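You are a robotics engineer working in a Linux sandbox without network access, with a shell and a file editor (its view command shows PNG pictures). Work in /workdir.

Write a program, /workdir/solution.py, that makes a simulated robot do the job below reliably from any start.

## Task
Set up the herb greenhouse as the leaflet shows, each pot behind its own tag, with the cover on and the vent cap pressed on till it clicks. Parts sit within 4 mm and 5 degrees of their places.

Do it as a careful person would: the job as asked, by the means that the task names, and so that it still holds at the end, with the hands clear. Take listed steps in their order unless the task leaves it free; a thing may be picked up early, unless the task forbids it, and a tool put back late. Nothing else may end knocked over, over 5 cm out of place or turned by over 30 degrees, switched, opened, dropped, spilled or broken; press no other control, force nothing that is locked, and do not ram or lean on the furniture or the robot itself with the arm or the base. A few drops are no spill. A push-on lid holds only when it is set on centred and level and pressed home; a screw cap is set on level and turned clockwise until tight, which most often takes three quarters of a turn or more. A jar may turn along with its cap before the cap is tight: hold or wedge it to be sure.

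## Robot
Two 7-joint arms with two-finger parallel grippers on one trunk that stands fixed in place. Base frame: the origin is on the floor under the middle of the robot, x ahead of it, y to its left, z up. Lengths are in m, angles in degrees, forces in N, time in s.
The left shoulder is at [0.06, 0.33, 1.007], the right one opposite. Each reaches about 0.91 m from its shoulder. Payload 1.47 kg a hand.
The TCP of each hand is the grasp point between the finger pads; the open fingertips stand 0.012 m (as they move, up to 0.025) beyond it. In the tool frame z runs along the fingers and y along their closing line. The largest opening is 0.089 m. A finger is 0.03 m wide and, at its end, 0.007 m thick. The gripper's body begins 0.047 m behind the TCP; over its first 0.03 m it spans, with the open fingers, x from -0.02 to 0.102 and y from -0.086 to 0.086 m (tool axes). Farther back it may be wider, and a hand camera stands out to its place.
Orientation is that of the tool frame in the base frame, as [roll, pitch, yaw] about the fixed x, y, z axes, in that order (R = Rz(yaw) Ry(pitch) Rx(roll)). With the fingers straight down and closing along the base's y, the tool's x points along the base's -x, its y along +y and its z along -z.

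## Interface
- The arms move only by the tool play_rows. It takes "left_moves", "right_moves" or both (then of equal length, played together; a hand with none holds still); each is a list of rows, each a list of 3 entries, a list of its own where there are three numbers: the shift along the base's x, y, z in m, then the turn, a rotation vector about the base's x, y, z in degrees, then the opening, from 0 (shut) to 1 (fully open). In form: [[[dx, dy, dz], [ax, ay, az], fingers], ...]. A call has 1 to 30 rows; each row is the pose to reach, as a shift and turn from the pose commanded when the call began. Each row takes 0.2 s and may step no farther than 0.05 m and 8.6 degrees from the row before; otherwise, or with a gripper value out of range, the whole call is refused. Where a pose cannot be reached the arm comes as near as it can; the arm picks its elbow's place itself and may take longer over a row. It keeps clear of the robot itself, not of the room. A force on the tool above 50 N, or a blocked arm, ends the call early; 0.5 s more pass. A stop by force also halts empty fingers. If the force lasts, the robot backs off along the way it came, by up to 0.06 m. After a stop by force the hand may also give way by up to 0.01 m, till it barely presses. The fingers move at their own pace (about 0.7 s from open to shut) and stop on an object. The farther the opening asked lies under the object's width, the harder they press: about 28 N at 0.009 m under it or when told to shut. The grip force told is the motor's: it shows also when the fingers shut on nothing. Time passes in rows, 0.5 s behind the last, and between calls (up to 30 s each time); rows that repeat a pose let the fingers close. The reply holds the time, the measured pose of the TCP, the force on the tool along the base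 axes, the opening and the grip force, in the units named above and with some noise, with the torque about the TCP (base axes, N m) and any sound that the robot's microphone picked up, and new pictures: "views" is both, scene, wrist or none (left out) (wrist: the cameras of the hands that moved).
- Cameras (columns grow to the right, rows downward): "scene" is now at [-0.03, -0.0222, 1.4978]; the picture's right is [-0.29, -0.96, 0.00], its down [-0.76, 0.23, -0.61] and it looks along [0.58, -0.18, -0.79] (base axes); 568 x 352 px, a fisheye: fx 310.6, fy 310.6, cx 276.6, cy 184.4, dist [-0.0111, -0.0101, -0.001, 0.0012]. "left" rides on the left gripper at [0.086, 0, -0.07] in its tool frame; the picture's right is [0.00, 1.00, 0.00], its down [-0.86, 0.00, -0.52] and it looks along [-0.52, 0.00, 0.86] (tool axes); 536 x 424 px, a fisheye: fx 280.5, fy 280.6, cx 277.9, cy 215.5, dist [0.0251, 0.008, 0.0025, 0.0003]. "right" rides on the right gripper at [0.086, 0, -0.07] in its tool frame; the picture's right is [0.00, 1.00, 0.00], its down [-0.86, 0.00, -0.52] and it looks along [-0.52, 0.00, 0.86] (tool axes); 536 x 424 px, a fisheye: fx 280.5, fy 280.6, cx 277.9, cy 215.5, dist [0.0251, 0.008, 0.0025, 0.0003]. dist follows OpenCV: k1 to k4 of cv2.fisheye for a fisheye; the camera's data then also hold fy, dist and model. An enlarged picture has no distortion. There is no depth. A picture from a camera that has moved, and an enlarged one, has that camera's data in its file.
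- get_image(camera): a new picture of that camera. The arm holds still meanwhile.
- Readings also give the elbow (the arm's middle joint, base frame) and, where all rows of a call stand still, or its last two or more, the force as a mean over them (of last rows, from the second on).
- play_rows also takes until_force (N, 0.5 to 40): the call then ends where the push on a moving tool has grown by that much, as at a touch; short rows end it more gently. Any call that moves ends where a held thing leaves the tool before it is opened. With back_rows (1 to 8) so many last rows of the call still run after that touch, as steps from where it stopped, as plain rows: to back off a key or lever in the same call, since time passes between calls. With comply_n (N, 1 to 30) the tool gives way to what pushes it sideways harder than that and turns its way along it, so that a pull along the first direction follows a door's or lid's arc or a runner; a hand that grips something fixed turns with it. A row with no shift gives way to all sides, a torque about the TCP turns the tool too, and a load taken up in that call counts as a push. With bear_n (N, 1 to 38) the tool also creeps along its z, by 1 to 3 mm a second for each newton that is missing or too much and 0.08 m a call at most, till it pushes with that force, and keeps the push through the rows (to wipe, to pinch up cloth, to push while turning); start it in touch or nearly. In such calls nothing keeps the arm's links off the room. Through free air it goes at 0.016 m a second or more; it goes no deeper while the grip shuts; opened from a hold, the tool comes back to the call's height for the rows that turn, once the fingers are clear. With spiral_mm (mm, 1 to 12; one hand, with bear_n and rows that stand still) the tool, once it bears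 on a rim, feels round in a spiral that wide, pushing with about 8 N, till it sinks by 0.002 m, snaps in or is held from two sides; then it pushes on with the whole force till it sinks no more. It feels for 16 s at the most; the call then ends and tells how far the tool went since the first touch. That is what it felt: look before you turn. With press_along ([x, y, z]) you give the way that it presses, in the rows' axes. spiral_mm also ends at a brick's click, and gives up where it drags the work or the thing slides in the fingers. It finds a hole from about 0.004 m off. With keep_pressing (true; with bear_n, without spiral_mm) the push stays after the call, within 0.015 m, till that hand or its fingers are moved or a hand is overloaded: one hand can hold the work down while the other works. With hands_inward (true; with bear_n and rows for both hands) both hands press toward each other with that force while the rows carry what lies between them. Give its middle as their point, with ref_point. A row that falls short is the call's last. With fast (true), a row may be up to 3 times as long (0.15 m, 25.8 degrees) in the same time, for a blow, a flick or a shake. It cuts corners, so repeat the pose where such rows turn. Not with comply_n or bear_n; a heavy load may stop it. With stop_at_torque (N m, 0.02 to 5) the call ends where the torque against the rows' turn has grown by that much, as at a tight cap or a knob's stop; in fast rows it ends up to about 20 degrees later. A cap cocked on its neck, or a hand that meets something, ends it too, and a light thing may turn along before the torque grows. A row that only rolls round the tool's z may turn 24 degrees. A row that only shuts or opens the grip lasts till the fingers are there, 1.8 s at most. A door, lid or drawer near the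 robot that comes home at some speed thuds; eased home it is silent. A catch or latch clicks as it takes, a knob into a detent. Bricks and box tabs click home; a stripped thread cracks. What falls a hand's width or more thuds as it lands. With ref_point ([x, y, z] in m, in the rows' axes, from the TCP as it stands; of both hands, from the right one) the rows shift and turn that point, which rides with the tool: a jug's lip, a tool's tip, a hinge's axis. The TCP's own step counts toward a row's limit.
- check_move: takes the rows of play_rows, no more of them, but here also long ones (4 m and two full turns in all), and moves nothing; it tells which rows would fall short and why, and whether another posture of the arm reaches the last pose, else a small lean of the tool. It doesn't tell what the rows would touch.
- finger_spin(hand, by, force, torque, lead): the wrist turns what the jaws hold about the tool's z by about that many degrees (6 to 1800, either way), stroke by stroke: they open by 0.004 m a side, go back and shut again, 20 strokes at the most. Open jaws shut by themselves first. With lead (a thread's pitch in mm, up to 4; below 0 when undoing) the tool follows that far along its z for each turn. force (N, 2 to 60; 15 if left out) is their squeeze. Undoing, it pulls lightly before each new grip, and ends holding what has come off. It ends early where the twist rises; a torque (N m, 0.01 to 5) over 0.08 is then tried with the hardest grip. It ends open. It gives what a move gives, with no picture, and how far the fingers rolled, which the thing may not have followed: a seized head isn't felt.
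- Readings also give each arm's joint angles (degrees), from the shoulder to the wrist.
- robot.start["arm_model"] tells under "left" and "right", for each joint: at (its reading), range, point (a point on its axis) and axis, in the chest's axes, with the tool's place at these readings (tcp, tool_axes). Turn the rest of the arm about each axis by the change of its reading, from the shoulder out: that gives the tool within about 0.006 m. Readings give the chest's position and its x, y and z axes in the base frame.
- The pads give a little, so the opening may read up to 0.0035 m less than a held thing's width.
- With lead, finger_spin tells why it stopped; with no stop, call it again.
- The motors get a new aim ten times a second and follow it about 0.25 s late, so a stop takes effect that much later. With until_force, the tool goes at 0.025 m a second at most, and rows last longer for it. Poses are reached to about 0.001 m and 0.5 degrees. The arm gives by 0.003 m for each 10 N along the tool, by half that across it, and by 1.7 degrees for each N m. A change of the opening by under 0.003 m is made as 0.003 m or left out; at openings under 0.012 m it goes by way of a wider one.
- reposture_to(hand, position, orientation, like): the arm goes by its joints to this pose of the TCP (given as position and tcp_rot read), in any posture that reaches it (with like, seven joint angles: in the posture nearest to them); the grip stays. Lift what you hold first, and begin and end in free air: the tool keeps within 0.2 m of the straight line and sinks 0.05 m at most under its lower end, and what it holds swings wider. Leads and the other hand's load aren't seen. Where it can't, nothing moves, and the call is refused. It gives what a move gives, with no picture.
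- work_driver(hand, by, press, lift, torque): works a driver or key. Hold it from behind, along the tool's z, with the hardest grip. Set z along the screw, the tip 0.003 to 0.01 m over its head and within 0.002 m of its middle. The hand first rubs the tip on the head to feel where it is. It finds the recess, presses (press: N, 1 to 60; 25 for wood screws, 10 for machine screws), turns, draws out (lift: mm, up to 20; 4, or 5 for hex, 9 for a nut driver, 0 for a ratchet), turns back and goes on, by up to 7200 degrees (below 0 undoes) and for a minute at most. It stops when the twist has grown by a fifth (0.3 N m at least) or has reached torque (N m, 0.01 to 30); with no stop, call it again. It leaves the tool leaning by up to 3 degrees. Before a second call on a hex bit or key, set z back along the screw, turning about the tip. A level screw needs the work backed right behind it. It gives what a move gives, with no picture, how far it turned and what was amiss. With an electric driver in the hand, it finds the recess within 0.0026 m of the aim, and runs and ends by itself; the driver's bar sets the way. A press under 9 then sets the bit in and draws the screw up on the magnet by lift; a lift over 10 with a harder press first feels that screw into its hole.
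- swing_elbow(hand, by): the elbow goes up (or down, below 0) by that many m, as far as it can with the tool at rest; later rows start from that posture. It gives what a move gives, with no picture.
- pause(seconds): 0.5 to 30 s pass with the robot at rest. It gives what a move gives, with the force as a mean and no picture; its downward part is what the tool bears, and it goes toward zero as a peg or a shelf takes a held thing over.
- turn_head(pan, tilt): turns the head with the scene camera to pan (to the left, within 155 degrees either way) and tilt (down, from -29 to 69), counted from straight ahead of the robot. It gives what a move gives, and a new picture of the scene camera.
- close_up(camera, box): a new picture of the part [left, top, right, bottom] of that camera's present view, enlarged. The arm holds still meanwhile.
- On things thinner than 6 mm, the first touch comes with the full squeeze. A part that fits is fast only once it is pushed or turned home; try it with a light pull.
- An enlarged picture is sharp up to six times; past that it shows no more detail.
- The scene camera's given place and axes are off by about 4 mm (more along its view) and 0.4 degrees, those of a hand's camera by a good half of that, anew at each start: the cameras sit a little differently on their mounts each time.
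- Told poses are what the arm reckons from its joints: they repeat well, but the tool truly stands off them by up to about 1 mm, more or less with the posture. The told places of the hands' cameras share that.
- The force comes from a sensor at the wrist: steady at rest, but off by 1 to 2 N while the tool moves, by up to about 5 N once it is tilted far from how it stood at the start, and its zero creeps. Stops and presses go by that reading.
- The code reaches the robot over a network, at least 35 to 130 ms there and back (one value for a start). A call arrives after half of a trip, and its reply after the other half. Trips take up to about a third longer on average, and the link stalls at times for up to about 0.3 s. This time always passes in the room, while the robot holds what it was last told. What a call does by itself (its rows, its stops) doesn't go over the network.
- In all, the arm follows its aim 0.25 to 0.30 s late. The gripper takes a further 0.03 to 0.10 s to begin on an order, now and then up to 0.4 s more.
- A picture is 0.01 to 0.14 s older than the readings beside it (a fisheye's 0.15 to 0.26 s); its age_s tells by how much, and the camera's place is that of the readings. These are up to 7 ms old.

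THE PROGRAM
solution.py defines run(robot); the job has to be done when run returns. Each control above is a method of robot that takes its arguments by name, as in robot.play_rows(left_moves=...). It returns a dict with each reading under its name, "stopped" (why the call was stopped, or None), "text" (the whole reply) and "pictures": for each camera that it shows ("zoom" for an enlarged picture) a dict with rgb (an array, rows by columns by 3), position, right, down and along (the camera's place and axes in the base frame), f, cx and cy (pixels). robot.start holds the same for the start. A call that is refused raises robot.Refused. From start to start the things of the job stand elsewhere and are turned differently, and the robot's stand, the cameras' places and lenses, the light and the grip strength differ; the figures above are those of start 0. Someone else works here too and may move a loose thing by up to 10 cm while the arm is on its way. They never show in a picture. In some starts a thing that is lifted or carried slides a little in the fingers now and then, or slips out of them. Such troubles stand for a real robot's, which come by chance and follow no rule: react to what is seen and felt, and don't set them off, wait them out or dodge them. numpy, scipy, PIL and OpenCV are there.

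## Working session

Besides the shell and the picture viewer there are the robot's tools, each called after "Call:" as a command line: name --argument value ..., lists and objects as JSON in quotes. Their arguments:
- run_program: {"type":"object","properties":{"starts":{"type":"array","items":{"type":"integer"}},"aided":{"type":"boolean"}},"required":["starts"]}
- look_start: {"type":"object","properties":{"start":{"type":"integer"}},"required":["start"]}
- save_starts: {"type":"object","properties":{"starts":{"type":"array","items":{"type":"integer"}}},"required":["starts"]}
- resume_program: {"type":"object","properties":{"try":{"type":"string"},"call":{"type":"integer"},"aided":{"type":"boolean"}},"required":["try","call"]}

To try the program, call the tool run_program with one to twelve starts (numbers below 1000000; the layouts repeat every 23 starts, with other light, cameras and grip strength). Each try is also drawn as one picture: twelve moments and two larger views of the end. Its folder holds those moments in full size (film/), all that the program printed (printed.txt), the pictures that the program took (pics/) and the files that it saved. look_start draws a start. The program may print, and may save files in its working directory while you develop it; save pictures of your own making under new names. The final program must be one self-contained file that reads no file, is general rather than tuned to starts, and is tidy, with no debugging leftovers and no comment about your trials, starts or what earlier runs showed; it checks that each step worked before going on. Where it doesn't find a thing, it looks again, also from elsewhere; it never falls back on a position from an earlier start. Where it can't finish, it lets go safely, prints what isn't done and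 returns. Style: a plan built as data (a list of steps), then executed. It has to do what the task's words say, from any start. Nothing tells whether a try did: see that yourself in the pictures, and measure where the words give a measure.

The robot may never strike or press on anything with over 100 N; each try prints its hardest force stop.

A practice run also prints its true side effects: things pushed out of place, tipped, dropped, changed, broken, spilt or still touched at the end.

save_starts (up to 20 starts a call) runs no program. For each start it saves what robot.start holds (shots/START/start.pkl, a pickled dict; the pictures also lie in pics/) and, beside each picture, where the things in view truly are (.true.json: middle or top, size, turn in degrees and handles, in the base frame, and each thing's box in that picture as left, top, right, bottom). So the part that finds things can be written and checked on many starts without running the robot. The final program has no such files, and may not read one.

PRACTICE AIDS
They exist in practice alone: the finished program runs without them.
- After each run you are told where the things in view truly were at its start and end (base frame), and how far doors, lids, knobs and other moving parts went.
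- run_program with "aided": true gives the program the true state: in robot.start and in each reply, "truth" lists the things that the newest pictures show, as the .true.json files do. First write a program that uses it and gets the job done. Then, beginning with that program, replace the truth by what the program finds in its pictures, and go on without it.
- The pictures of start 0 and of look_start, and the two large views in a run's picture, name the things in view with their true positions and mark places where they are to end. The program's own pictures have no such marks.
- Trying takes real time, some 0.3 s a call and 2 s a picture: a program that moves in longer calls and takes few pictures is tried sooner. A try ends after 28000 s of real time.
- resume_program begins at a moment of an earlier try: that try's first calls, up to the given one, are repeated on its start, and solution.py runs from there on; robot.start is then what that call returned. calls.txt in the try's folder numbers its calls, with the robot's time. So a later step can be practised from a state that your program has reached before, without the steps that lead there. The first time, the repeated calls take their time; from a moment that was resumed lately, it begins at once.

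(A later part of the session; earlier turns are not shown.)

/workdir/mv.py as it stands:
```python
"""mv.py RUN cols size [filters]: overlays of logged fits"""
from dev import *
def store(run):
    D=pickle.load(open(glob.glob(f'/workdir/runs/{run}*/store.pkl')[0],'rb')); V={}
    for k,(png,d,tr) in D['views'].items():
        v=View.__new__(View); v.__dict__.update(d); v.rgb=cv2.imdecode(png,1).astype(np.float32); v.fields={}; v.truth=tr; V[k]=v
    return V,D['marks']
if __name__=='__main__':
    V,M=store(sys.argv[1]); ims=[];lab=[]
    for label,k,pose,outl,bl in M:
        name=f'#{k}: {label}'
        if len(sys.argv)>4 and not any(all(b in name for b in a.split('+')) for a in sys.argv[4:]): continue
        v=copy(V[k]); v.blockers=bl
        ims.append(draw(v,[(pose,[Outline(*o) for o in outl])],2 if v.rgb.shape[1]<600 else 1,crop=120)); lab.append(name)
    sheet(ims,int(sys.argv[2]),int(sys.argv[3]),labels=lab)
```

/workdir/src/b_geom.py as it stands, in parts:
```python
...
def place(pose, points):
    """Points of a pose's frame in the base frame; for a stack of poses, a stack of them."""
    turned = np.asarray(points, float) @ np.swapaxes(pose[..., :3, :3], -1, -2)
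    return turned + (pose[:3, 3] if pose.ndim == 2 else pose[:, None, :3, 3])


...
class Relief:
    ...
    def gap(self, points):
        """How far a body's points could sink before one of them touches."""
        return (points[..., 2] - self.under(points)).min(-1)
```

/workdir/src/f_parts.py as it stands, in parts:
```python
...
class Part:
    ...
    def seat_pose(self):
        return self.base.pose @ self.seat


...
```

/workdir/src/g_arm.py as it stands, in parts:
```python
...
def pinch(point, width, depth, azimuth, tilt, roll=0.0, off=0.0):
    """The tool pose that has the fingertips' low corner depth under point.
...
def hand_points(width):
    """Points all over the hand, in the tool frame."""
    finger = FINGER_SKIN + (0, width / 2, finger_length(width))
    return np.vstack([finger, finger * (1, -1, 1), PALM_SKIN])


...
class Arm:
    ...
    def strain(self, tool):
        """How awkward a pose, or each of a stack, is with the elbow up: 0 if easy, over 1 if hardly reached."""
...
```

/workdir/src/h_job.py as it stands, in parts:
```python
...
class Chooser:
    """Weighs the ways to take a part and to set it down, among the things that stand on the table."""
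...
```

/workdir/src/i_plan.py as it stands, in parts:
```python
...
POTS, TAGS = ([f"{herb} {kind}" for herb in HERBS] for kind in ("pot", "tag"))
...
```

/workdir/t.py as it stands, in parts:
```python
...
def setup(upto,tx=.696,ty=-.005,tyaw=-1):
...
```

```bash
cd /workdir && awk '/=== PUT deck/{f=1} f' runs/025_start6/log.txt | head -150 | grep -v '\. [lr] play' | cut -c1-200
```

```text
[  9  24.1] === PUT deck
[ 11  29.3]  calibrate 0.83 [ 0.7 -0.5 -1.7 -0.1 -0.   0.1]
[ 12  29.3]  search trough 0.98 rest 0 [695.8  -4.7 740.2] y-0.8 t0.0 | err [-0.2  0.3  0.2] yaw 0.2 true tilt 0
[ 14  32.4]  calibrate 0.90 [ 0.6 -0.6 -1.6 -0.1  0.   0.1]
[ 15  32.4]  search deck 1.00 rest 0 [ 668.4 -235.9  765.4] y92.1 t0.0 | err [-0.6  0.1  1.9] yaw 0.1 true tilt 0
[ 15  32.4]  TAKE deck seat 0.63 r [-267.9   15.     0.     0. ] -> [695.8  -4.7 793.9] y-0.8 t0.0
[ 17  38.1]  take deck sup 0.89 seen 0.98 moved [ 0.  -0.9  0.2  0.   0.   0. ] | err [-0.6 -0.7  2.1] yaw 0.2 true tilt 0
[ 17  38.1]     check sup 1.00 seen 0.97
[ 22  49.8]  load(1) deck sup 0.95 seen 0.96 moved [-0.4 -0.1  0.2  0.3 -0.1 -0.1] | err [ 0.1 -0.1  2.5] yaw -0.6 true tilt 0
[ 22  49.8]  trough trough sup 0.89 seen 0.45 moved [-0.4  1.4  0.   0.   0.  -0.1] | err [-0.6  1.7  0.2] yaw 0.1 true tilt 0
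[ 25  54.0]  load(1) deck sup 0.97 seen 0.96 moved [-0.  -0.  -0.   0.  -0.1 -0. ] | err [-0.3 -0.4  2.5] yaw 0.0 true tilt 0
[ 26  57.5]  let go deck over seat [ 0.5  0.5 -0.1]
[ 29  60.5] seated deck sup 0.95 seen 1.00 moved [ 0.7  0.7 -0.3  0.  -0.2  0.3] | err [-0.5  0.   2.1] yaw -0.5 true tilt 0
[ 29  60.5] === PUT basil pot
[ 31  66.6]  . r repo 0 [ 449.9 -527.6 1049.9] w 0.0355 g 0.0 F [-0.2 -0.1 -0.4] [-27 -15  -2 122   4  65 -31]  
[ 33  70.3]  calibrate 1.00 [-1.1 -1.5 -1.1 -0.2 -0.1  0.1]
[ 34  70.3]  search basil pot 0.94 rest 0 [675.3 241.1 750.2] y0.0 t0.0 | err [0.3 1.1 0.2] yaw 0.0 true tilt 0
[ 34  70.3]  TAKE basil pot seat 0.39 l [45. 25.  0.  0.] -> [711.6  73.7 751.9] y-0.8 t0.0
[ 36  73.9]  take basil pot sup 0.74 seen 1.00 moved [-0.2 -0.9  0.6  0.   0.   0. ] | err [0.1 0.2 0.8] yaw 0.0 true tilt 0
[ 36  73.9]     check sup 0.97 seen 1.00
[ 41  83.7]  load(1) basil pot sup 0.96 seen 0.74 moved [ 0.3  0.6 -0.8  0.6 -0.3 -0. ] | err [-0.2  0.4  1.2] yaw 0.0 true tilt 0
[ 41  83.7]  trough trough sup 0.99 seen 0.66 moved [0.6 0.8 0.  0.  0.  0.1] | err [0.4 1.1 0.2] yaw 0.3 true tilt 0
[ 41  83.7]  seat deck sup 1.00 seen 0.89 moved [-0.2  1.   0.   0.   0.   0. ] 
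[ 44  88.0]  load(1) basil pot sup 0.93 seen 0.76 moved [ 0.4 -0.2  0.9 -0.  -0.2  0.4] | err [ 0.  -0.4  1.6] yaw 0.0 true tilt 1
[ 44  88.0]  seat deck sup 1.00 seen 0.23 moved [ 0.1 -0.7  0.   0.   0.   0. ] 
[ 45  92.1]  let go basil pot over seat [-0.  -0.3 19.8]
[ 50  98.7]  TROUBLE in check_seated the basil pot does not sit in its place
[ 50  98.7] seated basil pot sup 0.18 seen 1.00 moved [ 0.3 -1.6  1.2  2.3  0.1  0.4] | err [ 12.8   6.5 -23. ] yaw 0.0 true tilt 51
[ 50  98.7] seated basil pot sup 0.14 seen 1.00 moved [-1.4 -2.4 -7.  -0.4 -0.2 -0.2] | err [ 10.8   7.5 -31.1] yaw 0.0 true tilt 51
[ 50  98.7] === RECOVER
[ 51 100.4] === PUT basil pot
[ 53 102.4]  search trough 1.00 rest 0 [697.3  -4.3 740.2] y-0.6 t0.0 | err [1.3 0.7 0.2] yaw 0.4 true tilt 0
[ 55 104.6]  search basil pot 0.87 rest 4 [723.2  84.7 787.4] y-153.5 t52.7 | err [-1.3  2.  -4. ] yaw 0.0 true tilt 51
[ 59 110.4]   search basil pot 0.87 rest 9 [724.1  83.1 791.9] y-149.2 t51.6 | err [-0.   0.8  1.1] yaw 0.0 true tilt 51
[ 59 110.4]   search basil pot 0.85 rest 9 [724.   83.8 792.8] y-144.3 t51.3 | err [0.  1.4 2.2] yaw 0.0 true tilt 51
[ 59 110.4]  closer basil pot 0.83 rest 5 [724.   83.6 791.9] y-121.4 t51.5 | err [0.  1.  1.2] yaw 0.0 true tilt 51
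[ 59 110.4]  TAKE basil pot seat 0.53 l [-144.7  -25.     0.1    0. ] -> [712.8  74.2 751.9] y59.4 t0.0
[ 61 117.3]  take basil pot sup 0.75 seen 0.57 moved [ 0.  -0.   0.  -0.3 -0.4  0.2] | err [-0.1  1.   1.1] yaw 0.0 true tilt 51
[ 61 117.3]     check sup 0.81 seen 0.50
[ 66 127.7]  load(1) basil pot sup 0.95 seen 0.76 moved [ 0.2 -1.1 -0.5 -1.3 -0.2  0.4] | err [ 0.1  1.4 -0.6] yaw 0.0 true tilt 1
[ 66 127.7]  trough trough sup 0.96 seen 0.52 moved [-0.8 -0.1  0.   0.   0.  -0.1] | err [0.5 0.7 0.2] yaw 0.3 true tilt 0
[ 66 127.7]  seat deck sup 1.00 seen 0.77 moved [-1.2  1.2  0.   0.   0.   0. ] 
[ 69 132.0]  load(1) basil pot sup 0.94 seen 0.79 moved [-0.5  0.3  0.6  0.2  0.2  1.2] | err [-0.2  1.2  0.5] yaw 0.0 true tilt 0
[ 69 132.0]  seat deck sup 1.00 seen 0.17 moved [-0.4 -0.2  0.   0.   0.   0. ] 
[ 70 136.9]  let go basil pot over seat [-1.1  0.4  9.4]
[ 75 143.8]  TROUBLE in check_seated the basil pot does not sit in its place
[ 75 143.8] seated basil pot sup 0.12 seen 1.00 moved [-0.6 -0.9 -7.3  0.6 -0.   0.1] | err [  1.   16.  -31.4] yaw 0.0 true tilt 48
[ 75 143.8] seated basil pot sup 0.08 seen 1.00 moved [ 2.7 -2.8 -0.5 -0.9 -0.9 -1. ] | err [  3.7  15.1 -24.7] yaw 0.0 true tilt 48
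[ 75 143.8] === RECOVER
[ 76 145.5] === PUT basil pot
[ 78 147.9]  search trough 0.99 rest 0 [697.   -4.7 740.2] y-0.4 t0.0 | err [1.  0.3 0.2] yaw -0.4 true tilt 0
[ 80 150.3]  search basil pot 0.72 rest 9 [709.9  88.3 787.3] y-90.6 t48.8 | err [ 0.6  1.  -2.1] yaw 0.0 true tilt 48
[ 84 156.2]   search basil pot 0.97 rest 9 [709.   87.8 790.8] y-92.8 t48.7 | err [0.5 0.6 1.5] yaw 0.0 true tilt 48
[ 84 156.2]   search basil pot 0.77 rest 9 [709.6  88.  790.4] y-95.3 t48.5 | err [0.6 0.9 1.2] yaw 0.0 true tilt 48
[ 84 156.2]  closer basil pot 0.86 rest 9 [709.3  87.8 790.1] y-92.4 t48.4 | err [0.5 0.7 1. ] yaw 0.0 true tilt 48
[ 84 156.2]  TAKE basil pot seat 1.04 l [-69.   -5.   19.6   0. ] -> [712.3  73.7 751.9] y59.6 t0.0
[ 86 160.8]  take basil pot sup 0.86 seen 1.00 moved [-0.1 -0.1 -0.1 -0.1 -0.2  0.2] | err [0.5 0.7 1. ] yaw 0.0 true tilt 48
[ 86 160.8]     check sup 1.00 seen 1.00
[ 91 171.0]  load(1) basil pot sup 0.92 seen 0.74 moved [-0.6 -0.1 -0.3 -0.1  0.7  0.2] | err [ 0.   1.3 -1. ] yaw 0.0 true tilt 0
[ 91 171.0]  trough trough sup 0.88 seen 0.71 moved [-0.5  2.5  0.   0.   0.   0.1] | err [0.5 2.8 0.2] yaw -0.3 true tilt 0
[ 91 171.0]  seat deck sup 1.00 seen 0.51 moved [-2.1  0.6  0.   0.   0.   0. ] 
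[ 94 175.3]  load(1) basil pot sup 0.97 seen 0.77 moved [ 0.3  0.1  0.3  0.1 -0.7  0.4] | err [-0.2  0.5  0.1] yaw 0.0 true tilt 1
[ 94 175.3]  seat deck sup 0.00 seen 0.00 moved [0. 0. 0. 0. 0. 0.] 
[ 95 180.0]  let go basil pot over seat [-0.4  0.2 11.5]
[ 98 183.0] seated basil pot sup 0.99 seen 1.00 moved [-0.2  0.8  1.7  0.4  0.   1.1] | err [ 0.   0.9 -0.4] yaw 0.0 true tilt 0
[ 98 183.0] === PUT chives pot
[100 186.8]  search chives pot 1.00 rest 0 [765.  241.1 750.2] y0.0 t0.0 | err [0.  1.1 0.2] yaw 0.0 true tilt 0
[100 186.8]  TAKE chives pot seat 0.05 l [15. 25.  0.  0.] -> [709.6  -3.7 751.9] y-0.4 t0.0
[102 189.5]  take chives pot sup 0.82 seen 1.00 moved [-0.1 -0.7  0.3  0.   0.   0. ] | err [-0.1  0.5  0.5] yaw 0.0 true tilt 0
[102 189.5]     check sup 0.97 seen 1.00
[107 199.8]  load(1) chives pot sup 1.00 seen 0.79 moved [-0.2  0.1 -0.8  0.1  0.5  0.3] | err [ 0.3  0.5 -0.2] yaw 0.0 true tilt 0
[107 199.8]  trough trough sup 1.00 seen 0.73 moved [ 1.6  1.   0.   0.   0.  -0. ] | err [0.5 1.9 0.2] yaw -0.5 true tilt 0
[107 199.8]  seat deck sup 0.97 seen 0.89 moved [ 0.2 -0.4  0.   0.   0.   0. ] 
[110 204.1]  load(1) chives pot sup 0.92 seen 0.82 moved [ 0.9 -0.1  1.2  0.1 -0.8  0.8] | err [0.1 0.3 1. ] yaw 0.0 true tilt 1
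[110 204.1]  seat deck sup 1.00 seen 0.22 moved [-0.2 -0.9  0.   0.   0.   0. ] 
[111 209.1]  let go chives pot over seat [-0.1  0.1  6.7]
[114 212.1] seated chives pot sup 0.95 seen 1.00 moved [-0.1  0.4  2.6  0.1 -0.2  0. ] | err [0.5 0.1 0.4] yaw 0.0 true tilt 0
[114 212.1] === PUT sage pot
[116 215.4]  search sage pot 0.94 rest 0 [601.3 229.7 750.2] y0.0 t0.0 | err [0.3 0.7 0.2] yaw 0.0 true tilt 0
[116 215.4]  TAKE sage pot seat 0.42 l [-60.  25.   0.   0.] -> [709.2 -82.1 751.9] y14.6 t0.0
[118 218.8]  take sage pot sup 0.95 seen 1.00 moved [0.1 0.4 0.6 0.  0.  0. ] | err [0.4 1.1 0.8] yaw 0.0 true tilt 0
```

```bash
cd /workdir && grep -E '^\[ *(4[3-9]|6[8-9]|7[0-3]|9[3-7]|11[0-3]) ' runs/025_start6/log.txt | grep play | cut -c1-200; grep -h 'let go .* pot' runs/02[2-5]*/log.txt | awk '{print $NF}' | tr -d ']' | sort -n | tr '\n' ' '; python3 mv.py 025_start6 4 380 '#44:+load' '#48:' '#69:+load' '#73:' '#94:+load' '#98:' '#110:+load' '#114:'
```

```text
[ 43  88.0]  . l play 8 [707.9  71.1 865.1] w 0.0518 g 28.2 F [ 0.  -0.1  0.1] [ 32  46  -5  71 -23  58  84]  
[ 45  92.1]  . l play 17 [707.2  70.8 834.2] w 0.0518 g 27.6 F [ 0.  -0.2  0.1] [ 30  48  -3  73 -26  54  86]  
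[ 46  93.3]   . l play 2 [707.2  70.8 834.2] w 0.0611 g 0.1 F [ 0.3 -0.1  0.6] [ 30  48  -3  73 -26  54  86]  
[ 47  95.1]   . l play 6 [706.8  71.1 885.1] w 0.0611 g 0.0 F [0.1 0.2 0.5] [ 30  44  -3  71 -25  59  83]  
[ 49  98.7]  . l play 14 [673.4  12.4 884.1] w 0.089 g 0.2 F [-0.3  0.1  0.7] [ 13  39  20  83 -19  46  17]  
[ 68 132.0]  . l play 8 [712.3  84.2 863.9] w 0.0538 g 28.2 F [-0.1  0.3  0.2] [-10  54  39  68  -7  59 -74]  
[ 70 136.9]  . l play 21 [711.8  84.7 822.7] w 0.0538 g 27.8 F [0.2 0.1 0.1] [ -9  58  38  68  -8  56 -76]  
[ 71 138.1]   . l play 2 [711.7  84.7 822.7] w 0.0611 g 0.0 F [0.2 0.1 0.2] [ -9  58  38  69  -8  55 -76]  
[ 72 140.1]   . l play 6 [712.   85.1 872.7] w 0.0611 g 0.1 F [0.2 0.3 0.1] [ -9  54  39  67  -7  61 -75]  
[ 93 175.3]  . l play 8 [706.1  81.  859.2] w 0.0538 g 28.0 F [-0.1 -0.1  0.3] [-21  46  45 100   4  17 -58]  
[ 95 180.0]  . l play 20 [706.8  80.8 820.6] w 0.0538 g 27.9 F [-0.1 -0.3  1. ] [-19  50  43  99   3  16 -60] stopped in row 20 (left hand): the force on the tool changed by as muc 
[ 96 181.2]   . l play 2 [706.8  80.8 820.6] w 0.0611 g 0.2 F [ 0.  -0.1  0.5] [-19  50  43  99   3  16 -60]  
[ 97 183.0]   . l play 6 [706.7  80.6 870.9] w 0.0611 g 0.1 F [-0.1 -0.1  0.9] [-21  44  45  99   4  20 -58]  
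[111 209.1]  . l play 23 [705.2  -4.9 821.6] w 0.0538 g 27.5 F [0.4 0.2 1.2] [ 38  49 -10  76 -16  39  57] stopped in row 22 (left hand): the force on the tool changed by as muc 
[112 210.3]   . l play 2 [705.2  -4.9 821.6] w 0.0614 g 0.1 F [0.4 0.1 1. ] [ 38  49 -10  76 -16  39  57]  
[113 212.1]   . l play 6 [705.1  -4.5 871.1] w 0.0614 g 0.0 F [0.2 0.3 0.8] [ 38  45  -9  75 -16  44  55]  
-11.8 -10.6    4.7 4.8 4.9 5.1 5.2 5.3 5.4 5.4 5.6 5.8 5.8 5.9 6.1 6.3 6.3 6.4 6.5 6.5 6.6 6.7 6.8 7.2 9.4 11.5 11.7 12.3 16.4 18.1 18.4 18.9 19.6 19.8 19.8 21.5 
```

View /workdir/tmp/m.png

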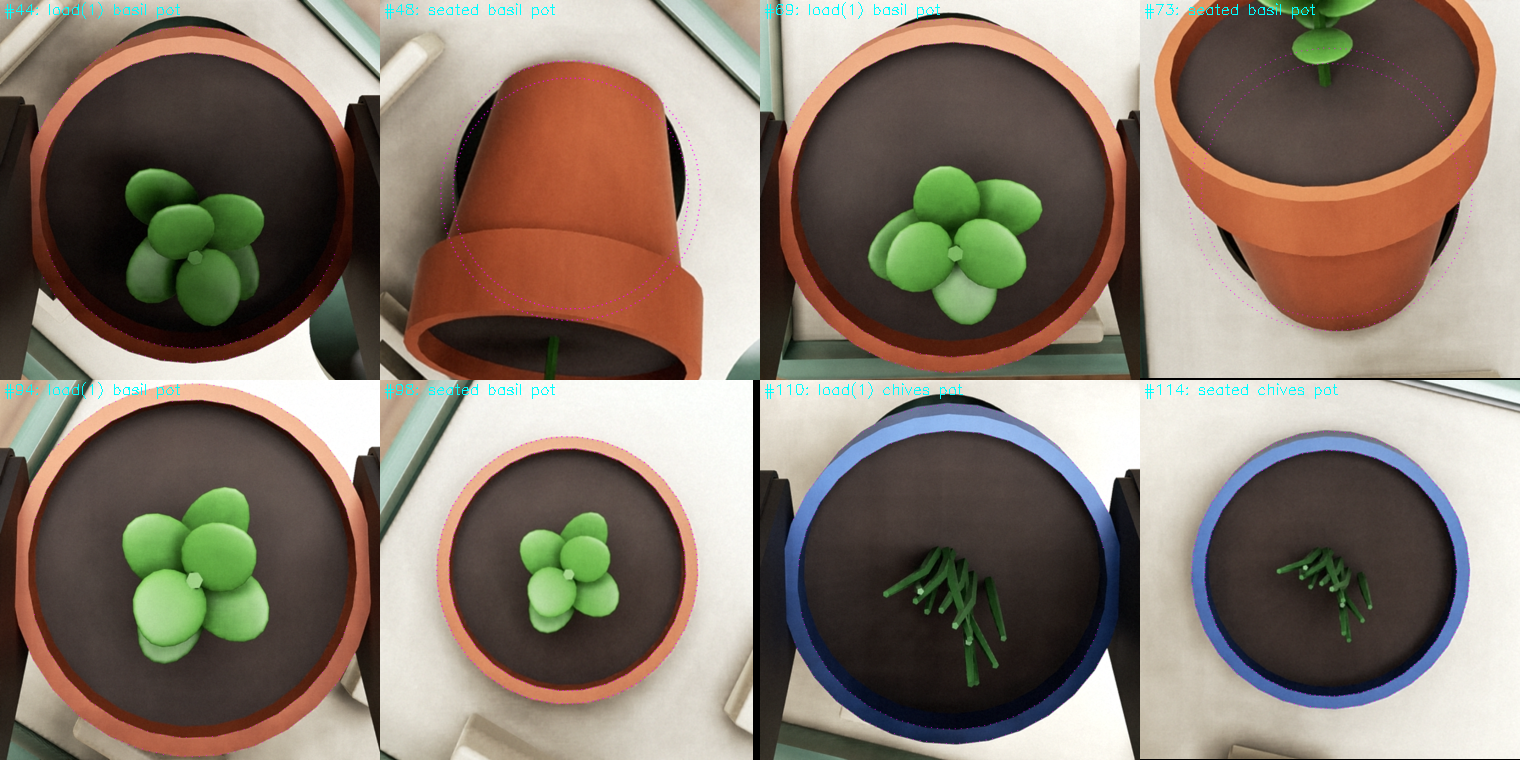

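```bash
cd /workdir && sed -n 42,50p runs/025_start6/calls.txt | cut -c1-200; cat > solution.py <<'E'
import numpy as np
def run(robot):
    def tr(r,l):
        t=[t for t in r['truth'] if t['name']=='basil pot']
        print(l,r['left_position'],r['left_width'],r['left_wrist_force'],r.get('heard'),[(x['centre'],x['tilt']) for x in t])
    tr(robot.get_image(camera='left'),'held')
    o=0.061/0.0888
    tr(robot.play_rows(left_moves=[[[0,0,0],[0,0,0],o]]*2,views='wrist'),'open')
    for i in range(5):
        tr(robot.play_rows(left_moves=[[[0,0,0.008],[0,0,0],o]],views='wrist'),'up')
E
```

```text
42 85.8 s play_rows
43 88.0 s play_rows
44 88.0 s close_up
45 92.1 s play_rows
46 93.3 s play_rows
47 95.1 s play_rows
48 95.2 s close_up
49 98.7 s play_rows
50 98.7 s close_up
```

Call:
resume_program --try "025_start6" --call 45 --aided true

```text
start 6: the program crashed; ended at 92 s after 1 calls; force stops 0; side effects: hp pot0 is still touched; picture: runs/026_start6/film.png
truly, at the start (base frame, m): herb trough middle [0.696, -0.005, 0.771], turned -91.0 degrees; pot deck middle [0.669, -0.236, 0.777], turned 2.0 degrees; basil pot middle [0.675, 0.24, 0.789], turned -90.0 degrees; basil tag middle [0.766, 0.34, 0.775], turned -90.0 degrees; chives pot middle [0.765, 0.24, 0.789], turned -40.0 degrees; chives tag middle [0.636, 0.34, 0.775], turned -90.0 degrees; sage pot middle [0.601, 0.229, 0.789], turned 81.0 degrees; sage tag middle [0.701, 0.34, 0.775], turned -90.0 degrees; clear cover middle [0.674, -0.367, 0.798], turned 2.0 degrees; vent cap middle [0.575, 0.34, 0.757], turned -90.0 degrees
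truly, at the end (base frame, m): herb trough middle [0.696, -0.005, 0.771], turned -91.0 degrees; pot deck middle [0.697, -0.004, 0.805], turned -90.0 degrees; basil pot middle [0.711, 0.074, 0.809], turned -91.0 degrees; basil tag middle [0.766, 0.34, 0.775], turned -90.0 degrees; chives pot middle [0.765, 0.24, 0.789], turned -40.0 degrees; chives tag middle [0.636, 0.34, 0.775], turned -90.0 degrees; sage pot middle [0.601, 0.229, 0.789], turned 81.0 degrees; sage tag middle [0.701, 0.34, 0.775], turned -90.0 degrees; clear cover middle [0.674, -0.367, 0.798], turned 2.0 degrees; vent cap middle [0.575, 0.34, 0.757], turned -90.0 degrees; left herb greenhouse board middle [0.69, 0.285, 0.758], turned -90.0 degrees; herb greenhouse leaflet middle [0.97, -0.035, 0.873], turned -86.0 degrees; right herb greenhouse board middle [0.671, -0.301, 0.751], turned -88.0 degrees
Traceback (most recent call last):
  File "solution.py", line 6, in run
    tr(robot.get_image(camera='left'),'held')
    ~~^^^^^^^^^^^^^^^^^^^^^^^^^^^^^^^^^^^^^^^
  File "solution.py", line 5, in tr
    print(l,r['left_position'],r['left_width'],r['left_wrist_force'],r.get('heard'),[(x['centre'],x['tilt']) for x in t])
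            ~^^^^^^^^^^^^^^^^^
KeyError: 'left_position'
```

```bash
cd /workdir && sed -i "s/r\['left_position'\],r\['left_width'\],r\['left_wrist_force'\]/r.get('left_position'),r.get('left_width'),r.get('left_wrist_force')/" solution.py
```

```text
(no output)
```

Call:
resume_program --try "025_start6" --call 45 --aided true

```text
start 6: the program ran to its end; ended at 98 s after 7 calls; force stops 0; side effects: none; picture: runs/027_start6/film.png
truly, at the start (base frame, m): herb trough middle [0.696, -0.005, 0.771], turned -91.0 degrees; pot deck middle [0.669, -0.236, 0.777], turned 2.0 degrees; basil pot middle [0.675, 0.24, 0.789], turned -90.0 degrees; basil tag middle [0.766, 0.34, 0.775], turned -90.0 degrees; chives pot middle [0.765, 0.24, 0.789], turned -40.0 degrees; chives tag middle [0.636, 0.34, 0.775], turned -90.0 degrees; sage pot middle [0.601, 0.229, 0.789], turned 81.0 degrees; sage tag middle [0.701, 0.34, 0.775], turned -90.0 degrees; clear cover middle [0.674, -0.367, 0.798], turned 2.0 degrees; vent cap middle [0.575, 0.34, 0.757], turned -90.0 degrees
truly, at the end (base frame, m): herb trough middle [0.696, -0.005, 0.771], turned -91.0 degrees; pot deck middle [0.697, -0.004, 0.805], turned -90.0 degrees; basil pot middle [0.71, 0.074, 0.793], turned -92.0 degrees; basil tag middle [0.766, 0.34, 0.775], turned -90.0 degrees; chives pot middle [0.765, 0.24, 0.789], turned -40.0 degrees; chives tag middle [0.636, 0.34, 0.775], turned -90.0 degrees; sage pot middle [0.601, 0.229, 0.789], turned 81.0 degrees; sage tag middle [0.701, 0.34, 0.775], turned -90.0 degrees; clear cover middle [0.674, -0.367, 0.798], turned 2.0 degrees; vent cap middle [0.575, 0.34, 0.757], turned -90.0 degrees; left herb greenhouse board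 middle [0.69, 0.285, 0.758], turned -90.0 degrees; herb greenhouse leaflet middle [0.97, -0.035, 0.873], turned -86.0 degrees; right herb greenhouse board middle [0.671, -0.301, 0.751], turned -88.0 degrees
held None None None None [([0.711, 0.074, 0.809], 1)]
open [0.7075, 0.0709, 0.8344] 0.0611 [0.1, 0.1, 0.8] None [([0.71, 0.074, 0.793], 0)]
up [0.707, 0.0712, 0.8429] 0.0611 [-0.2, 0.0, 0.5] None [([0.71, 0.074, 0.793], 0)]
up [0.7069, 0.0708, 0.8504] 0.0611 [0.1, -0.2, 0.3] None [([0.71, 0.074, 0.793], 0)]
up [0.7067, 0.0713, 0.858] 0.0611 [-0.1, -0.1, 0.5] None [([0.71, 0.074, 0.793], 0)]
up [0.7071, 0.0705, 0.8667] 0.0611 [0.1, 0.0, 0.7] None [([0.71, 0.074, 0.793], 0)]
up [0.7068, 0.0713, 0.8746] 0.0611 [-0.3, 0.4, 0.7] None [([0.71, 0.074, 0.793], 0)]
```

```bash
cd /workdir && cat > solution.py <<'E'
import numpy as np
def run(robot):
    def tr(r,l):
        t=[t for t in r['truth'] if t['name']=='basil pot']
        print(l,r.get('left_position'),r.get('left_width'),r.get('left_wrist_force'),r.get('heard'),[(x['centre'],x['tilt']) for x in t])
    tr(robot.get_image(camera='left'),'now')
    tr(robot.get_image(camera='left'),'now')
E
```

```text
(no output)
```

Call:
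resume_program --try "025_start6" --call 46 --aided true

```text
start 6: the program ran to its end; ended at 93 s after 2 calls; force stops 0; side effects: none; picture: runs/028_start6/film.png
truly, at the start (base frame, m): herb trough middle [0.696, -0.005, 0.771], turned -91.0 degrees; pot deck middle [0.669, -0.236, 0.777], turned 2.0 degrees; basil pot middle [0.675, 0.24, 0.789], turned -90.0 degrees; basil tag middle [0.766, 0.34, 0.775], turned -90.0 degrees; chives pot middle [0.765, 0.24, 0.789], turned -40.0 degrees; chives tag middle [0.636, 0.34, 0.775], turned -90.0 degrees; sage pot middle [0.601, 0.229, 0.789], turned 81.0 degrees; sage tag middle [0.701, 0.34, 0.775], turned -90.0 degrees; clear cover middle [0.674, -0.367, 0.798], turned 2.0 degrees; vent cap middle [0.575, 0.34, 0.757], turned -90.0 degrees
truly, at the end (base frame, m): herb trough middle [0.696, -0.005, 0.771], turned -91.0 degrees; pot deck middle [0.696, -0.004, 0.805], turned -91.0 degrees; basil pot middle [0.699, 0.065, 0.815], turned 140.0 degrees; basil tag middle [0.766, 0.34, 0.775], turned -90.0 degrees; chives pot middle [0.765, 0.24, 0.789], turned -40.0 degrees; chives tag middle [0.636, 0.34, 0.775], turned -90.0 degrees; sage pot middle [0.601, 0.229, 0.789], turned 81.0 degrees; sage tag middle [0.701, 0.34, 0.775], turned -90.0 degrees; clear cover middle [0.674, -0.367, 0.798], turned 2.0 degrees; vent cap middle [0.575, 0.34, 0.757], turned -90.0 degrees; left herb greenhouse board middle [0.69, 0.285, 0.758], turned -90.0 degrees; herb greenhouse leaflet middle [0.97, -0.035, 0.873], turned -86.0 degrees; right herb greenhouse board middle [0.671, -0.301, 0.751], turned -88.0 degrees
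now None None None None [([0.699, 0.065, 0.815], 51)]
now None None None None [([0.699, 0.065, 0.815], 51)]
```

Call:
resume_program --try "025_start6" --call 47 --aided true

```text
start 6: the program ran to its end; ended at 95 s after 2 calls; force stops 0; side effects: none; picture: runs/029_start6/film.png
truly, at the start (base frame, m): herb trough middle [0.696, -0.005, 0.771], turned -91.0 degrees; pot deck middle [0.669, -0.236, 0.777], turned 2.0 degrees; basil pot middle [0.675, 0.24, 0.789], turned -90.0 degrees; basil tag middle [0.766, 0.34, 0.775], turned -90.0 degrees; chives pot middle [0.765, 0.24, 0.789], turned -40.0 degrees; chives tag middle [0.636, 0.34, 0.775], turned -90.0 degrees; sage pot middle [0.601, 0.229, 0.789], turned 81.0 degrees; sage tag middle [0.701, 0.34, 0.775], turned -90.0 degrees; clear cover middle [0.674, -0.367, 0.798], turned 2.0 degrees; vent cap middle [0.575, 0.34, 0.757], turned -90.0 degrees
truly, at the end (base frame, m): herb trough middle [0.696, -0.005, 0.771], turned -91.0 degrees; pot deck middle [0.696, -0.004, 0.805], turned -91.0 degrees; basil pot middle [0.699, 0.065, 0.815], turned 140.0 degrees; basil tag middle [0.766, 0.34, 0.775], turned -90.0 degrees; chives pot middle [0.765, 0.24, 0.789], turned -40.0 degrees; chives tag middle [0.636, 0.34, 0.775], turned -90.0 degrees; sage pot middle [0.601, 0.229, 0.789], turned 81.0 degrees; sage tag middle [0.701, 0.34, 0.775], turned -90.0 degrees; clear cover middle [0.674, -0.367, 0.798], turned 2.0 degrees; vent cap middle [0.575, 0.34, 0.757], turned -90.0 degrees; left herb greenhouse board middle [0.69, 0.285, 0.758], turned -90.0 degrees; herb greenhouse leaflet middle [0.97, -0.035, 0.873], turned -86.0 degrees; right herb greenhouse board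 middle [0.671, -0.301, 0.751], turned -88.0 degrees
now None None None None [([0.699, 0.065, 0.815], 51)]
now None None None None [([0.699, 0.065, 0.815], 51)]
```

```bash
cd /workdir && cat > t2.py <<'E'
from t import *
for tx,ty,tyaw in ((.696,-.005,-1),(.725,.092,8),(.718,-.049,-15)):
  for name in POTS:
    J,p=setup(name,tx,ty,tyaw); C=Chooser(J,p); h=p.holds[0]; seat=p.seat_pose()
    print(name,tx,ty,tyaw)
    for tilt in (15,25):
        row=[]
        for az in range(-105,106,15):
            tool=pinch(place(seat,h.point),h.width,h.depth,az+tyaw,tilt)
            lift=-C.near.gap(place(tool,hand_points(h.release)))
            row.append(f'{az}:{lift*1000:.0f}/{J.arms[0].strain(tool):.1f}')
        print('  ',tilt,' '.join(row))
E
python3 t2.py
```

```text
basil pot 0.696 -0.005 -1
   15 -105:6/0.3 -90:6/0.0 -75:10/0.0 -60:4/0.0 -45:4/0.0 -30:21/0.0 -15:31/0.0 0:31/0.0 15:26/0.0 30:25/0.0 45:23/0.0 60:10/0.2 75:10/0.9 90:6/1.9 105:6/3.2
   25 -105:7/0.4 -90:7/0.0 -75:11/0.0 -60:4/0.0 -45:4/0.0 -30:18/0.1 -15:31/0.1 0:31/0.0 15:24/0.0 30:22/0.0 45:20/0.0 60:4/0.2 75:11/1.3 90:7/3.4 105:7/6.2
chives pot 0.696 -0.005 -1
   15 -105:6/1.4 -90:6/0.6 -75:10/0.1 -60:10/0.0 -45:4/0.0 -30:4/0.0 -15:8/0.0 0:4/0.0 15:4/0.0 30:4/0.3 45:4/0.9 60:10/1.9 75:10/3.4 90:6/5.3 105:6/7.2
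   25 -105:7/1.2 -90:7/0.2 -75:11/0.0 -60:4/0.0 -45:4/0.0 -30:10/0.0 -15:4/0.0 0:4/0.0 15:4/0.0 30:4/0.0 45:4/0.5 60:4/2.1 75:11/4.7 90:7/8.2 105:7/12.0
sage pot 0.696 -0.005 -1
   15 -105:6/3.8 -90:6/2.4 -75:10/1.4 -60:4/0.9 -45:18/0.6 -30:24/0.5 -15:25/0.6 0:25/0.9 15:31/1.6 30:17/2.6 45:4/4.2 60:4/6.2 75:10/8.7 90:6/11.3 105:6/13.9
   25 -105:7/3.1 -90:7/1.2 -75:4/0.3 -60:4/0.0 -45:18/0.0 -30:20/0.0 -15:25/0.0 0:25/0.0 15:31/0.4 30:14/1.5 45:4/3.6 60:4/6.9 75:4/11.2 90:7/16.1 105:7/21.0
basil pot 0.725 0.092 8
   15 -105:6/0.1 -90:6/0.0 -75:10/0.0 -60:10/0.0 -45:4/0.0 -30:17/0.0 -15:31/0.0 0:31/0.0 15:26/0.0 30:24/0.0 45:23/0.0 60:6/0.0 75:4/0.4 90:6/1.2 105:6/2.2
   25 -105:7/0.1 -90:7/0.0 -75:11/0.0 -60:4/0.0 -45:4/0.0 -30:14/0.1 -15:31/0.1 0:27/0.0 15:24/0.0 30:20/0.0 45:18/0.0 60:4/0.0 75:4/0.7 90:7/2.4 105:7/4.8
chives pot 0.725 0.092 8
   15 -105:6/0.7 -90:6/0.2 -75:4/0.0 -60:4/0.0 -45:4/0.0 -30:4/0.0 -15:4/0.0 0:4/0.0 15:4/0.0 30:4/0.1 45:4/0.4 60:10/1.2 75:10/2.5 90:6/4.0 105:6/5.7
   25 -105:7/0.5 -90:7/0.0 -75:6/0.0 -60:4/0.0 -45:4/0.0 -30:10/0.0 -15:4/0.0 0:4/0.0 15:4/0.0 30:4/0.0 45:4/0.2 60:4/1.4 75:11/3.6 90:7/6.7 105:7/10.2
sage pot 0.725 0.092 8
   15 -105:6/2.7 -90:6/1.5 -75:10/0.8 -60:10/0.4 -45:18/0.2 -30:24/0.2 -15:25/0.3 0:31/0.5 15:31/1.0 30:21/1.8 45:4/3.2 60:4/5.0 75:10/7.2 90:6/9.6 105:6/12.0
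   25 -105:7/2.0 -90:7/0.6 -75:11/0.0 -60:4/0.0 -45:18/0.0 -30:22/0.0 -15:24/0.0 0:31/0.0 15:31/0.1 30:18/0.9 45:4/2.7 60:4/5.7 75:4/9.6 90:7/14.2 105:7/18.7
basil pot 0.718 -0.049 -15
   15 -105:6/5.4 -90:6/3.5 -75:10/2.1 -60:6/1.1 -45:4/0.6 -30:21/0.3 -15:31/0.2 0:31/0.2 15:26/0.3 30:24/0.6 45:23/1.3 60:10/2.3 75:10/3.8 90:6/5.8 105:6/8.2
   25 -105:7/6.5 -90:7/3.3 -75:11/1.2 -60:4/0.3 -45:4/0.0 -30:18/0.0 -15:31/0.0 0:31/0.0 15:25/0.0 30:22/0.0 45:18/0.4 60:4/1.5 75:4/3.8 90:7/7.2 105:7/11.5
chives pot 0.718 -0.049 -15
   15 -105:6/6.5 -90:6/4.4 -75:10/2.8 -60:6/1.7 -45:4/1.1 -30:4/0.8 -15:4/0.7 0:4/0.7 15:4/1.1 30:4/1.7 45:4/2.8 60:4/4.3 75:10/6.4 90:6/8.9 105:12/11.6
   25 -105:7/7.1 -90:7/3.7 -75:11/1.6 -60:4/0.5 -45:4/0.1 -30:10/0.0 -15:4/0.0 0:4/0.0 15:4/0.1 30:4/0.4 45:4/1.5 60:4/3.6 75:4/6.9 90:7/11.2 105:7/16.2
sage pot 0.718 -0.049 -15
   15 -105:6/8.8 -90:6/6.4 -75:10/4.5 -60:4/3.2 -45:23/2.4 -30:24/2.0 -15:25/2.0 0:28/2.2 15:31/2.9 30:13/4.0 45:4/5.7 60:4/8.0 75:10/10.7 90:6/13.8 105:6/17.0
   25 -105:7/8.8 -90:7/5.1 -75:4/2.6 -60:4/1.2 -45:18/0.5 -30:22/0.2 -15:24/0.2 0:31/0.4 15:31/0.9 30:14/2.1 45:4/4.2 60:4/7.5 75:4/12.0 90:7/17.5 105:7/23.3
```

```bash
cd /workdir && awk '/=== PUT basil tag/{f=1} /=== PUT chives tag/{f=0} f' runs/025_start6/log.txt | cut -c1-150 | sed 's/g 2[0-9.]* //' | head -90
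```

```text
[130 240.6] === PUT basil tag
[131 244.6]  . l play 16 [761.7 347.2 889.1] w 0.089 g 0.1 F [0.  0.5 0.4] [  7  40 -12  79  10  47  -6]  
[132 244.6]  search basil tag 0.90 rest 0 [765.7 341.  750.2] y-0.7 t0.0 | err [-0.3  1.   0.2] yaw -0.7 true tilt 1
[132 244.6]  TAKE basil tag seat 0.01 l [-0.7 20.   0.   0. ] -> [660.6  74.2 782.4] y-0.4 t0.0
[133 246.6]   . l play 6 [760.2 341.7 855.3] w 0.0499 g 0.0 F [0.6 0.2 0.6] [  7  39 -10  88  11  34  -9]  
[134 246.6]  take basil tag sup 0.79 seen 0.86 moved [ 0.  -0.2 -0.8  0.   0.   0.7] | err [-0.3  0.7 -0.6] yaw 0.0 true tilt 1
[134 246.6]     check sup 0.73 seen 0.87
[135 250.3]  . l play 15 [760.  340.9 805. ] w 0.0499 g 0.0 F [-0.2  0.2  0.4] [ 6 44 -9 89 12 28 -9]  
[136 251.7]  . l play 2 [760.  340.9 805.2] w 0.0358 F [0.  0.1 0.9] [ 6 44 -9 89 12 28 -9]  
[137 253.3]  . l play 5 [760.1 341.  835.8] w 0.0358 F [0.3 0.  0.3] [  7  41 -10  88  12  32  -9]  
[138 257.1]  . l play 16 [654.6  74.3 908.3] w 0.0358 F [ 0.  -0.1  0.5] [ 40  26 -17  99  -1  37  25]  
[139 257.1]  load(1) basil tag sup 0.95 seen 0.54 moved [-1.2  0.2 -0.3 -0.1  1.4  0.5] | err [-0.5  0.3 -0.8] yaw 0.1 true tilt 2
[139 257.1]  trough trough sup 0.93 seen 0.92 moved [ 0.8  0.7  0.   0.   0.  -0.1] | err [0.4 1.1 0.2] yaw -0.5 true tilt 0
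[139 257.1]  seat deck sup 1.00 seen 1.00 moved [-0.4 -0.1  0.   0.   0.   0. ] 
[140 259.4]  . l play 8 [654.3  73.5 874.2] w 0.0358 F [0.3 0.2 0.4] [ 40  29 -17 103  -2  30  26]  
[141 259.4]  load(1) basil tag sup 1.00 seen 0.59 moved [ 0.1 -0.4  1.7 -0.   0.3 -0.4] | err [0.4 0.3 0.9] yaw 0.2 true tilt 0
[141 259.4]  seat deck sup 0.99 seen 0.78 moved [-0.4 -0.4  0.   0.   0.   0. ] 
[142 261.4]  . l play 6 [653.7  74.4 864.9] w 0.0358 F [0.2 0.  0.5] [ 41  29 -17 104  -2  28  27]  
[143 261.4]  load(1) basil tag sup 0.99 seen 0.59 moved [ 0.  -0.  -0.3 -0.  -0.2  0. ] | err [-0.   0.2  0.4] yaw 0.2 true tilt 0
[143 261.4]  seat deck sup 0.89 seen 0.58 moved [-0.2 -0.4  0.   0.   0.   0. ] 
[144 264.7]  . l play 17 [653.6  73.  841.8] w 0.0358 F [ 0.2 -0.1  0.9] [ 41  32 -17 104  -2  26  28] stopped in row 13 (left hand): the force
[145 266.1]  . l play 4 [653.3  73.2 843.7] w 0.0358 F [0.1 0.1 0.3] [ 41  32 -17 104  -2  26  28]  
[146 267.6]  . l play 9 [653.2  73.8 841.8] w 0.0358 F [-0.2  0.2  0.9] [ 40  32 -16 104  -1  26  27] stopped in row 5 (left hand): the force o
[147 269.0]  . l play 4 [653.3  74.2 843.7] w 0.0358 F [-0.3 -0.2  0.4] [ 40  31 -16 104  -2  26  27]  
[148 270.6]  . l play 9 [653.4  73.9 841.9] w 0.0358 F [ 0.  -0.2  1.1] [ 40  32 -17 104  -2  26  28] stopped in row 5 (left hand): the force o
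[149 271.9]  . l play 4 [653.1  73.9 844. ] w 0.0358 F [0.3 0.  0.5] [ 40  31 -17 104  -2  27  28]  
[150 273.5]  . l play 9 [653.1  73.4 841.9] w 0.0358 F [0.2 0.4 0.7] [ 40  32 -17 104  -2  26  28] stopped in row 5 (left hand): the force on t
[151 274.9]  . l play 4 [653.3  73.3 843.6] w 0.0358 F [0.4 0.2 0.3] [ 40  31 -17 104  -2  26  28]  
[152 276.5]  . l play 9 [653.   73.8 841.9] w 0.0358 F [0.5 0.4 1.5] [ 40  32 -17 104  -2  26  28] stopped in row 5 (left hand): the force on t
[153 277.9]  . l play 4 [653.   73.5 843.5] w 0.0358 F [0.1 0.1 0.5] [ 40  32 -17 104  -2  27  28]  
[154 279.5]  . l play 9 [654.1  73.7 841.7] w 0.0358 F [-0.2  0.3  1.1] [ 40  32 -17 104  -2  26  28] stopped in row 5 (left hand): the force o
[155 280.9]  . l play 4 [653.9  73.6 844.1] w 0.0358 F [ 0.  -0.3  0.4] [ 40  32 -17 104  -2  27  28]  
[156 282.5]  . l play 9 [652.6  73.3 841.8] w 0.0358 F [0.6 0.  1.5] [ 40  32 -17 104  -2  26  28] stopped in row 5 (left hand): the force on t
[157 284.0]  . l play 4 [652.7  73.7 843.5] w 0.0358 F [0.4 0.3 0.5] [ 40  31 -17 104  -2  26  28]  
[158 285.6]  . l play 9 [654.1  73.8 841.8] w 0.0358 F [0.  0.  1.1] [ 40  32 -16 104  -2  26  27] stopped in row 5 (left hand): the force on t
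[159 287.0]  . l play 4 [653.7  73.6 843.4] w 0.0358 F [0.2 0.4 0.1] [ 40  31 -16 104  -2  26  28]  
[159 287.0]  TROUBLE in put the basil tag does not go down on its seat
[159 287.0] === RECOVER
[159 287.0]  SET DOWN [580.7 -75.5 740.2] y0.0 t0.0
[160 290.3]   . l play 13 [574.6 -75.1 819.9] w 0.0358 F [0.1 0.  0.9] [ 56  37 -18  98  -8  30  49]  
[161 293.0]   . l play 18 [574.8 -75.1 799.9] w 0.0358 F [-0.1 -0.1  1.2] [ 56  39 -18  98  -8  28  50] stopped in row 11 (left hand): the forc
[161 293.0]   let go basil tag over seat [ -78.7 -148.6  -37.1]
[162 294.2]    . l play 2 [574.8 -75.1 799.9] w 0.0499 g 0.0 F [-0.3  0.1  0.9] [ 56  39 -18  98  -8  28  50]  
[163 296.0]    . l play 6 [574.8 -75.3 849.9] w 0.0499 g 0.1 F [0.  0.  0.3] [ 57  34 -18  98  -8  34  48]  
[164 297.6]  . l play 5 [574.6 -74.7 870.1] w 0.0499 g 0.2 F [0.1 0.  0.6] [ 57  32 -18  97  -8  36  48]  
[164 297.6] === PUT basil tag
[165 300.0]  . l play 9 [691.8  -5.4 940.1] w 0.089 g 0.1 F [-0.2  0.3  0.6] [30 36 -4 78  3 46 -1]  
[166 300.0]  search trough 0.97 rest 0 [697.1  -5.  740.2] y-0.5 t0.0 | err [1.1 0.  0.2] yaw -0.5 true tilt 0
[167 302.6]  . l play 9 [577.2 -73.8 883.7] w 0.089 g 0.1 F [-0.1  0.3  0.6] [38 30  0 94  0 40  0]  
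[168 302.6]  search basil tag 0.66 rest 1 [589.3 -85.8 781.6] y-1.7 t2.8 | err [  9.4 -11.2  41.6] yaw -0.7 true tilt 0
[169 306.9]   . l play 7 [ 527.2 -127.6  908. ] w 0.089 g 0.1 F [-0.6  0.   0.3] [ 46  24  -1 105  -5  27  11]  
[171 309.3]   . l play 9 [627.6 -28.  911.1] w 0.089 g 0.1 F [-0.2  0.1  0.8] [31 31  1 88  2 46 -8]  
[172 309.3]   search basil tag 1.00 rest 0 [581.3 -74.3 740.3] y-0.7 t0.0 | err [0.3 0.7 0.3] yaw 0.3 true tilt 0
[172 309.3]   search basil tag 0.82 rest 11 [600.2 -71.2 793.2] y-3.7 t139.3 | err [3.2 0.6 9.2] yaw -2.7 true tilt 0
[172 309.3]  closer basil tag 0.75 rest 0 [581.7 -74.5 735.1] y-0.5 t0.0 | err [ 0.7  0.5 -4.9] yaw 0.5 true tilt 0
[172 309.3]  TAKE basil tag seat 0.01 l [-0.5 20.   0.   0. ] -> [662.2  73.9 782.4] y-0.5 t0.0
[173 314.3]   . l play 11 [576.  -74.7 840.1] w 0.0499 g 0.0 F [0.  0.2 0.8] [ 56  35 -17  97  -6  34  46]  
[174 314.3]  take basil tag sup 0.60 seen 0.85 moved [-0.  -0.2 -0.1  0.   0.  -0.4] | err [ 0.6  0.3 -5. ] yaw 0.1 true tilt 0
[174 314.3]     check sup 0.62 seen 0.87
[175 318.0]  . l play 15 [576.2 -74.7 789.8] w 0.0499 g 0.0 F [0.  0.1 0.9] [ 55  40 -17  98  -6  28  48]  
[176 319.4]  . l play 2 [576.3 -74.7 790. ] w 0.0358 F [0.3 0.1 1. ] [ 55  41 -17  97  -6  28  48]  
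[177 321.0]  . l play 5 [576.3 -74.4 819.9] w 0.0358 F [ 0.  -0.2  0.6] [ 56  37 -17  97  -6  32  48]  
[178 324.0]  . l play 12 [656.7  73.8 907.2] w 0.0358 F [-0.1 -0.1  0.4] [ 39  27 -16  99  -2  37  28]  
[179 324.0]  load(3) basil tag sup 0.97 seen 0.55 moved [ 1.7  0.3 -0.   0.1 -1.2  0.2] | err [-1.7  1.1 -4.8] yaw -0.2 true tilt 0
[179 324.0]  trough trough sup 0.94 seen 0.91 moved [-0.6  0.9  0.   0.   0.  -0. ] | err [0.4 0.9 0.2] yaw -0.5 true tilt 0
[179 324.0]  seat deck sup 1.00 seen 1.00 moved [-1.7 -0.1  0.   0.   0.   0. ] 
[180 326.3]  . l play 8 [658.4  73.3 873.7] w 0.0358 F [0.  0.2 0.8] [ 38  30 -15  99  -1  35  27]  
[181 326.3]  load(1) basil tag sup 0.99 seen 0.57 moved [ 1.3 -0.4  5.4  0.2  1.5 -0. ] | err [ 0.2 -0.1  0. ] yaw -0.3 true tilt 1
[181 326.3]  seat deck sup 1.00 seen 1.00 moved [-0.5 -0.5  0.   0.   0.   0. ] 
[182 328.2]  . l play 6 [655.1  74.3 859.6] w 0.0358 F [-0.1  0.6  0.9] [ 39  30 -16 102  -2  30  28]  
[183 328.2]  load(1) basil tag sup 0.99 seen 0.57 moved [ 0.2 -0.  -0.  -0.  -0.2  0.1] | err [-0.2 -0.2  0. ] yaw 0.4 true tilt 0
[183 328.2]  seat deck sup 0.84 seen 0.61 moved [-0.1 -0.1  0.   0.   0.   0. ] 
[184 332.0]  . l play 17 [656.2  73.  832. ] w 0.0358 F [0.  0.3 1.4] [ 38  33 -15 102  -2  27  28] stopped in row 16 (left hand): the force on
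[184 332.0]  let go basil tag over seat [ 0.5 -0.3  0. ]
[185 333.2]   . l play 2 [656.2  73.  832. ] w 0.0442 g 0.0 F [0.4 0.2 0.9] [ 38  33 -15 102  -2  27  28]  
[186 335.0]   . l play 6 [656.4  73.3 881.9] w 0.0442 g 0.1 F [0.  0.3 0.4] [ 39  29 -16 100  -2  34  28]  
[187 335.0] seated basil tag sup 0.93 seen 0.88 moved [ 0.8 -0.4 -0.7  0.   0.  -0.1] | err [-0.2  0.8 -0.4] yaw 0.4 true tilt 0
```

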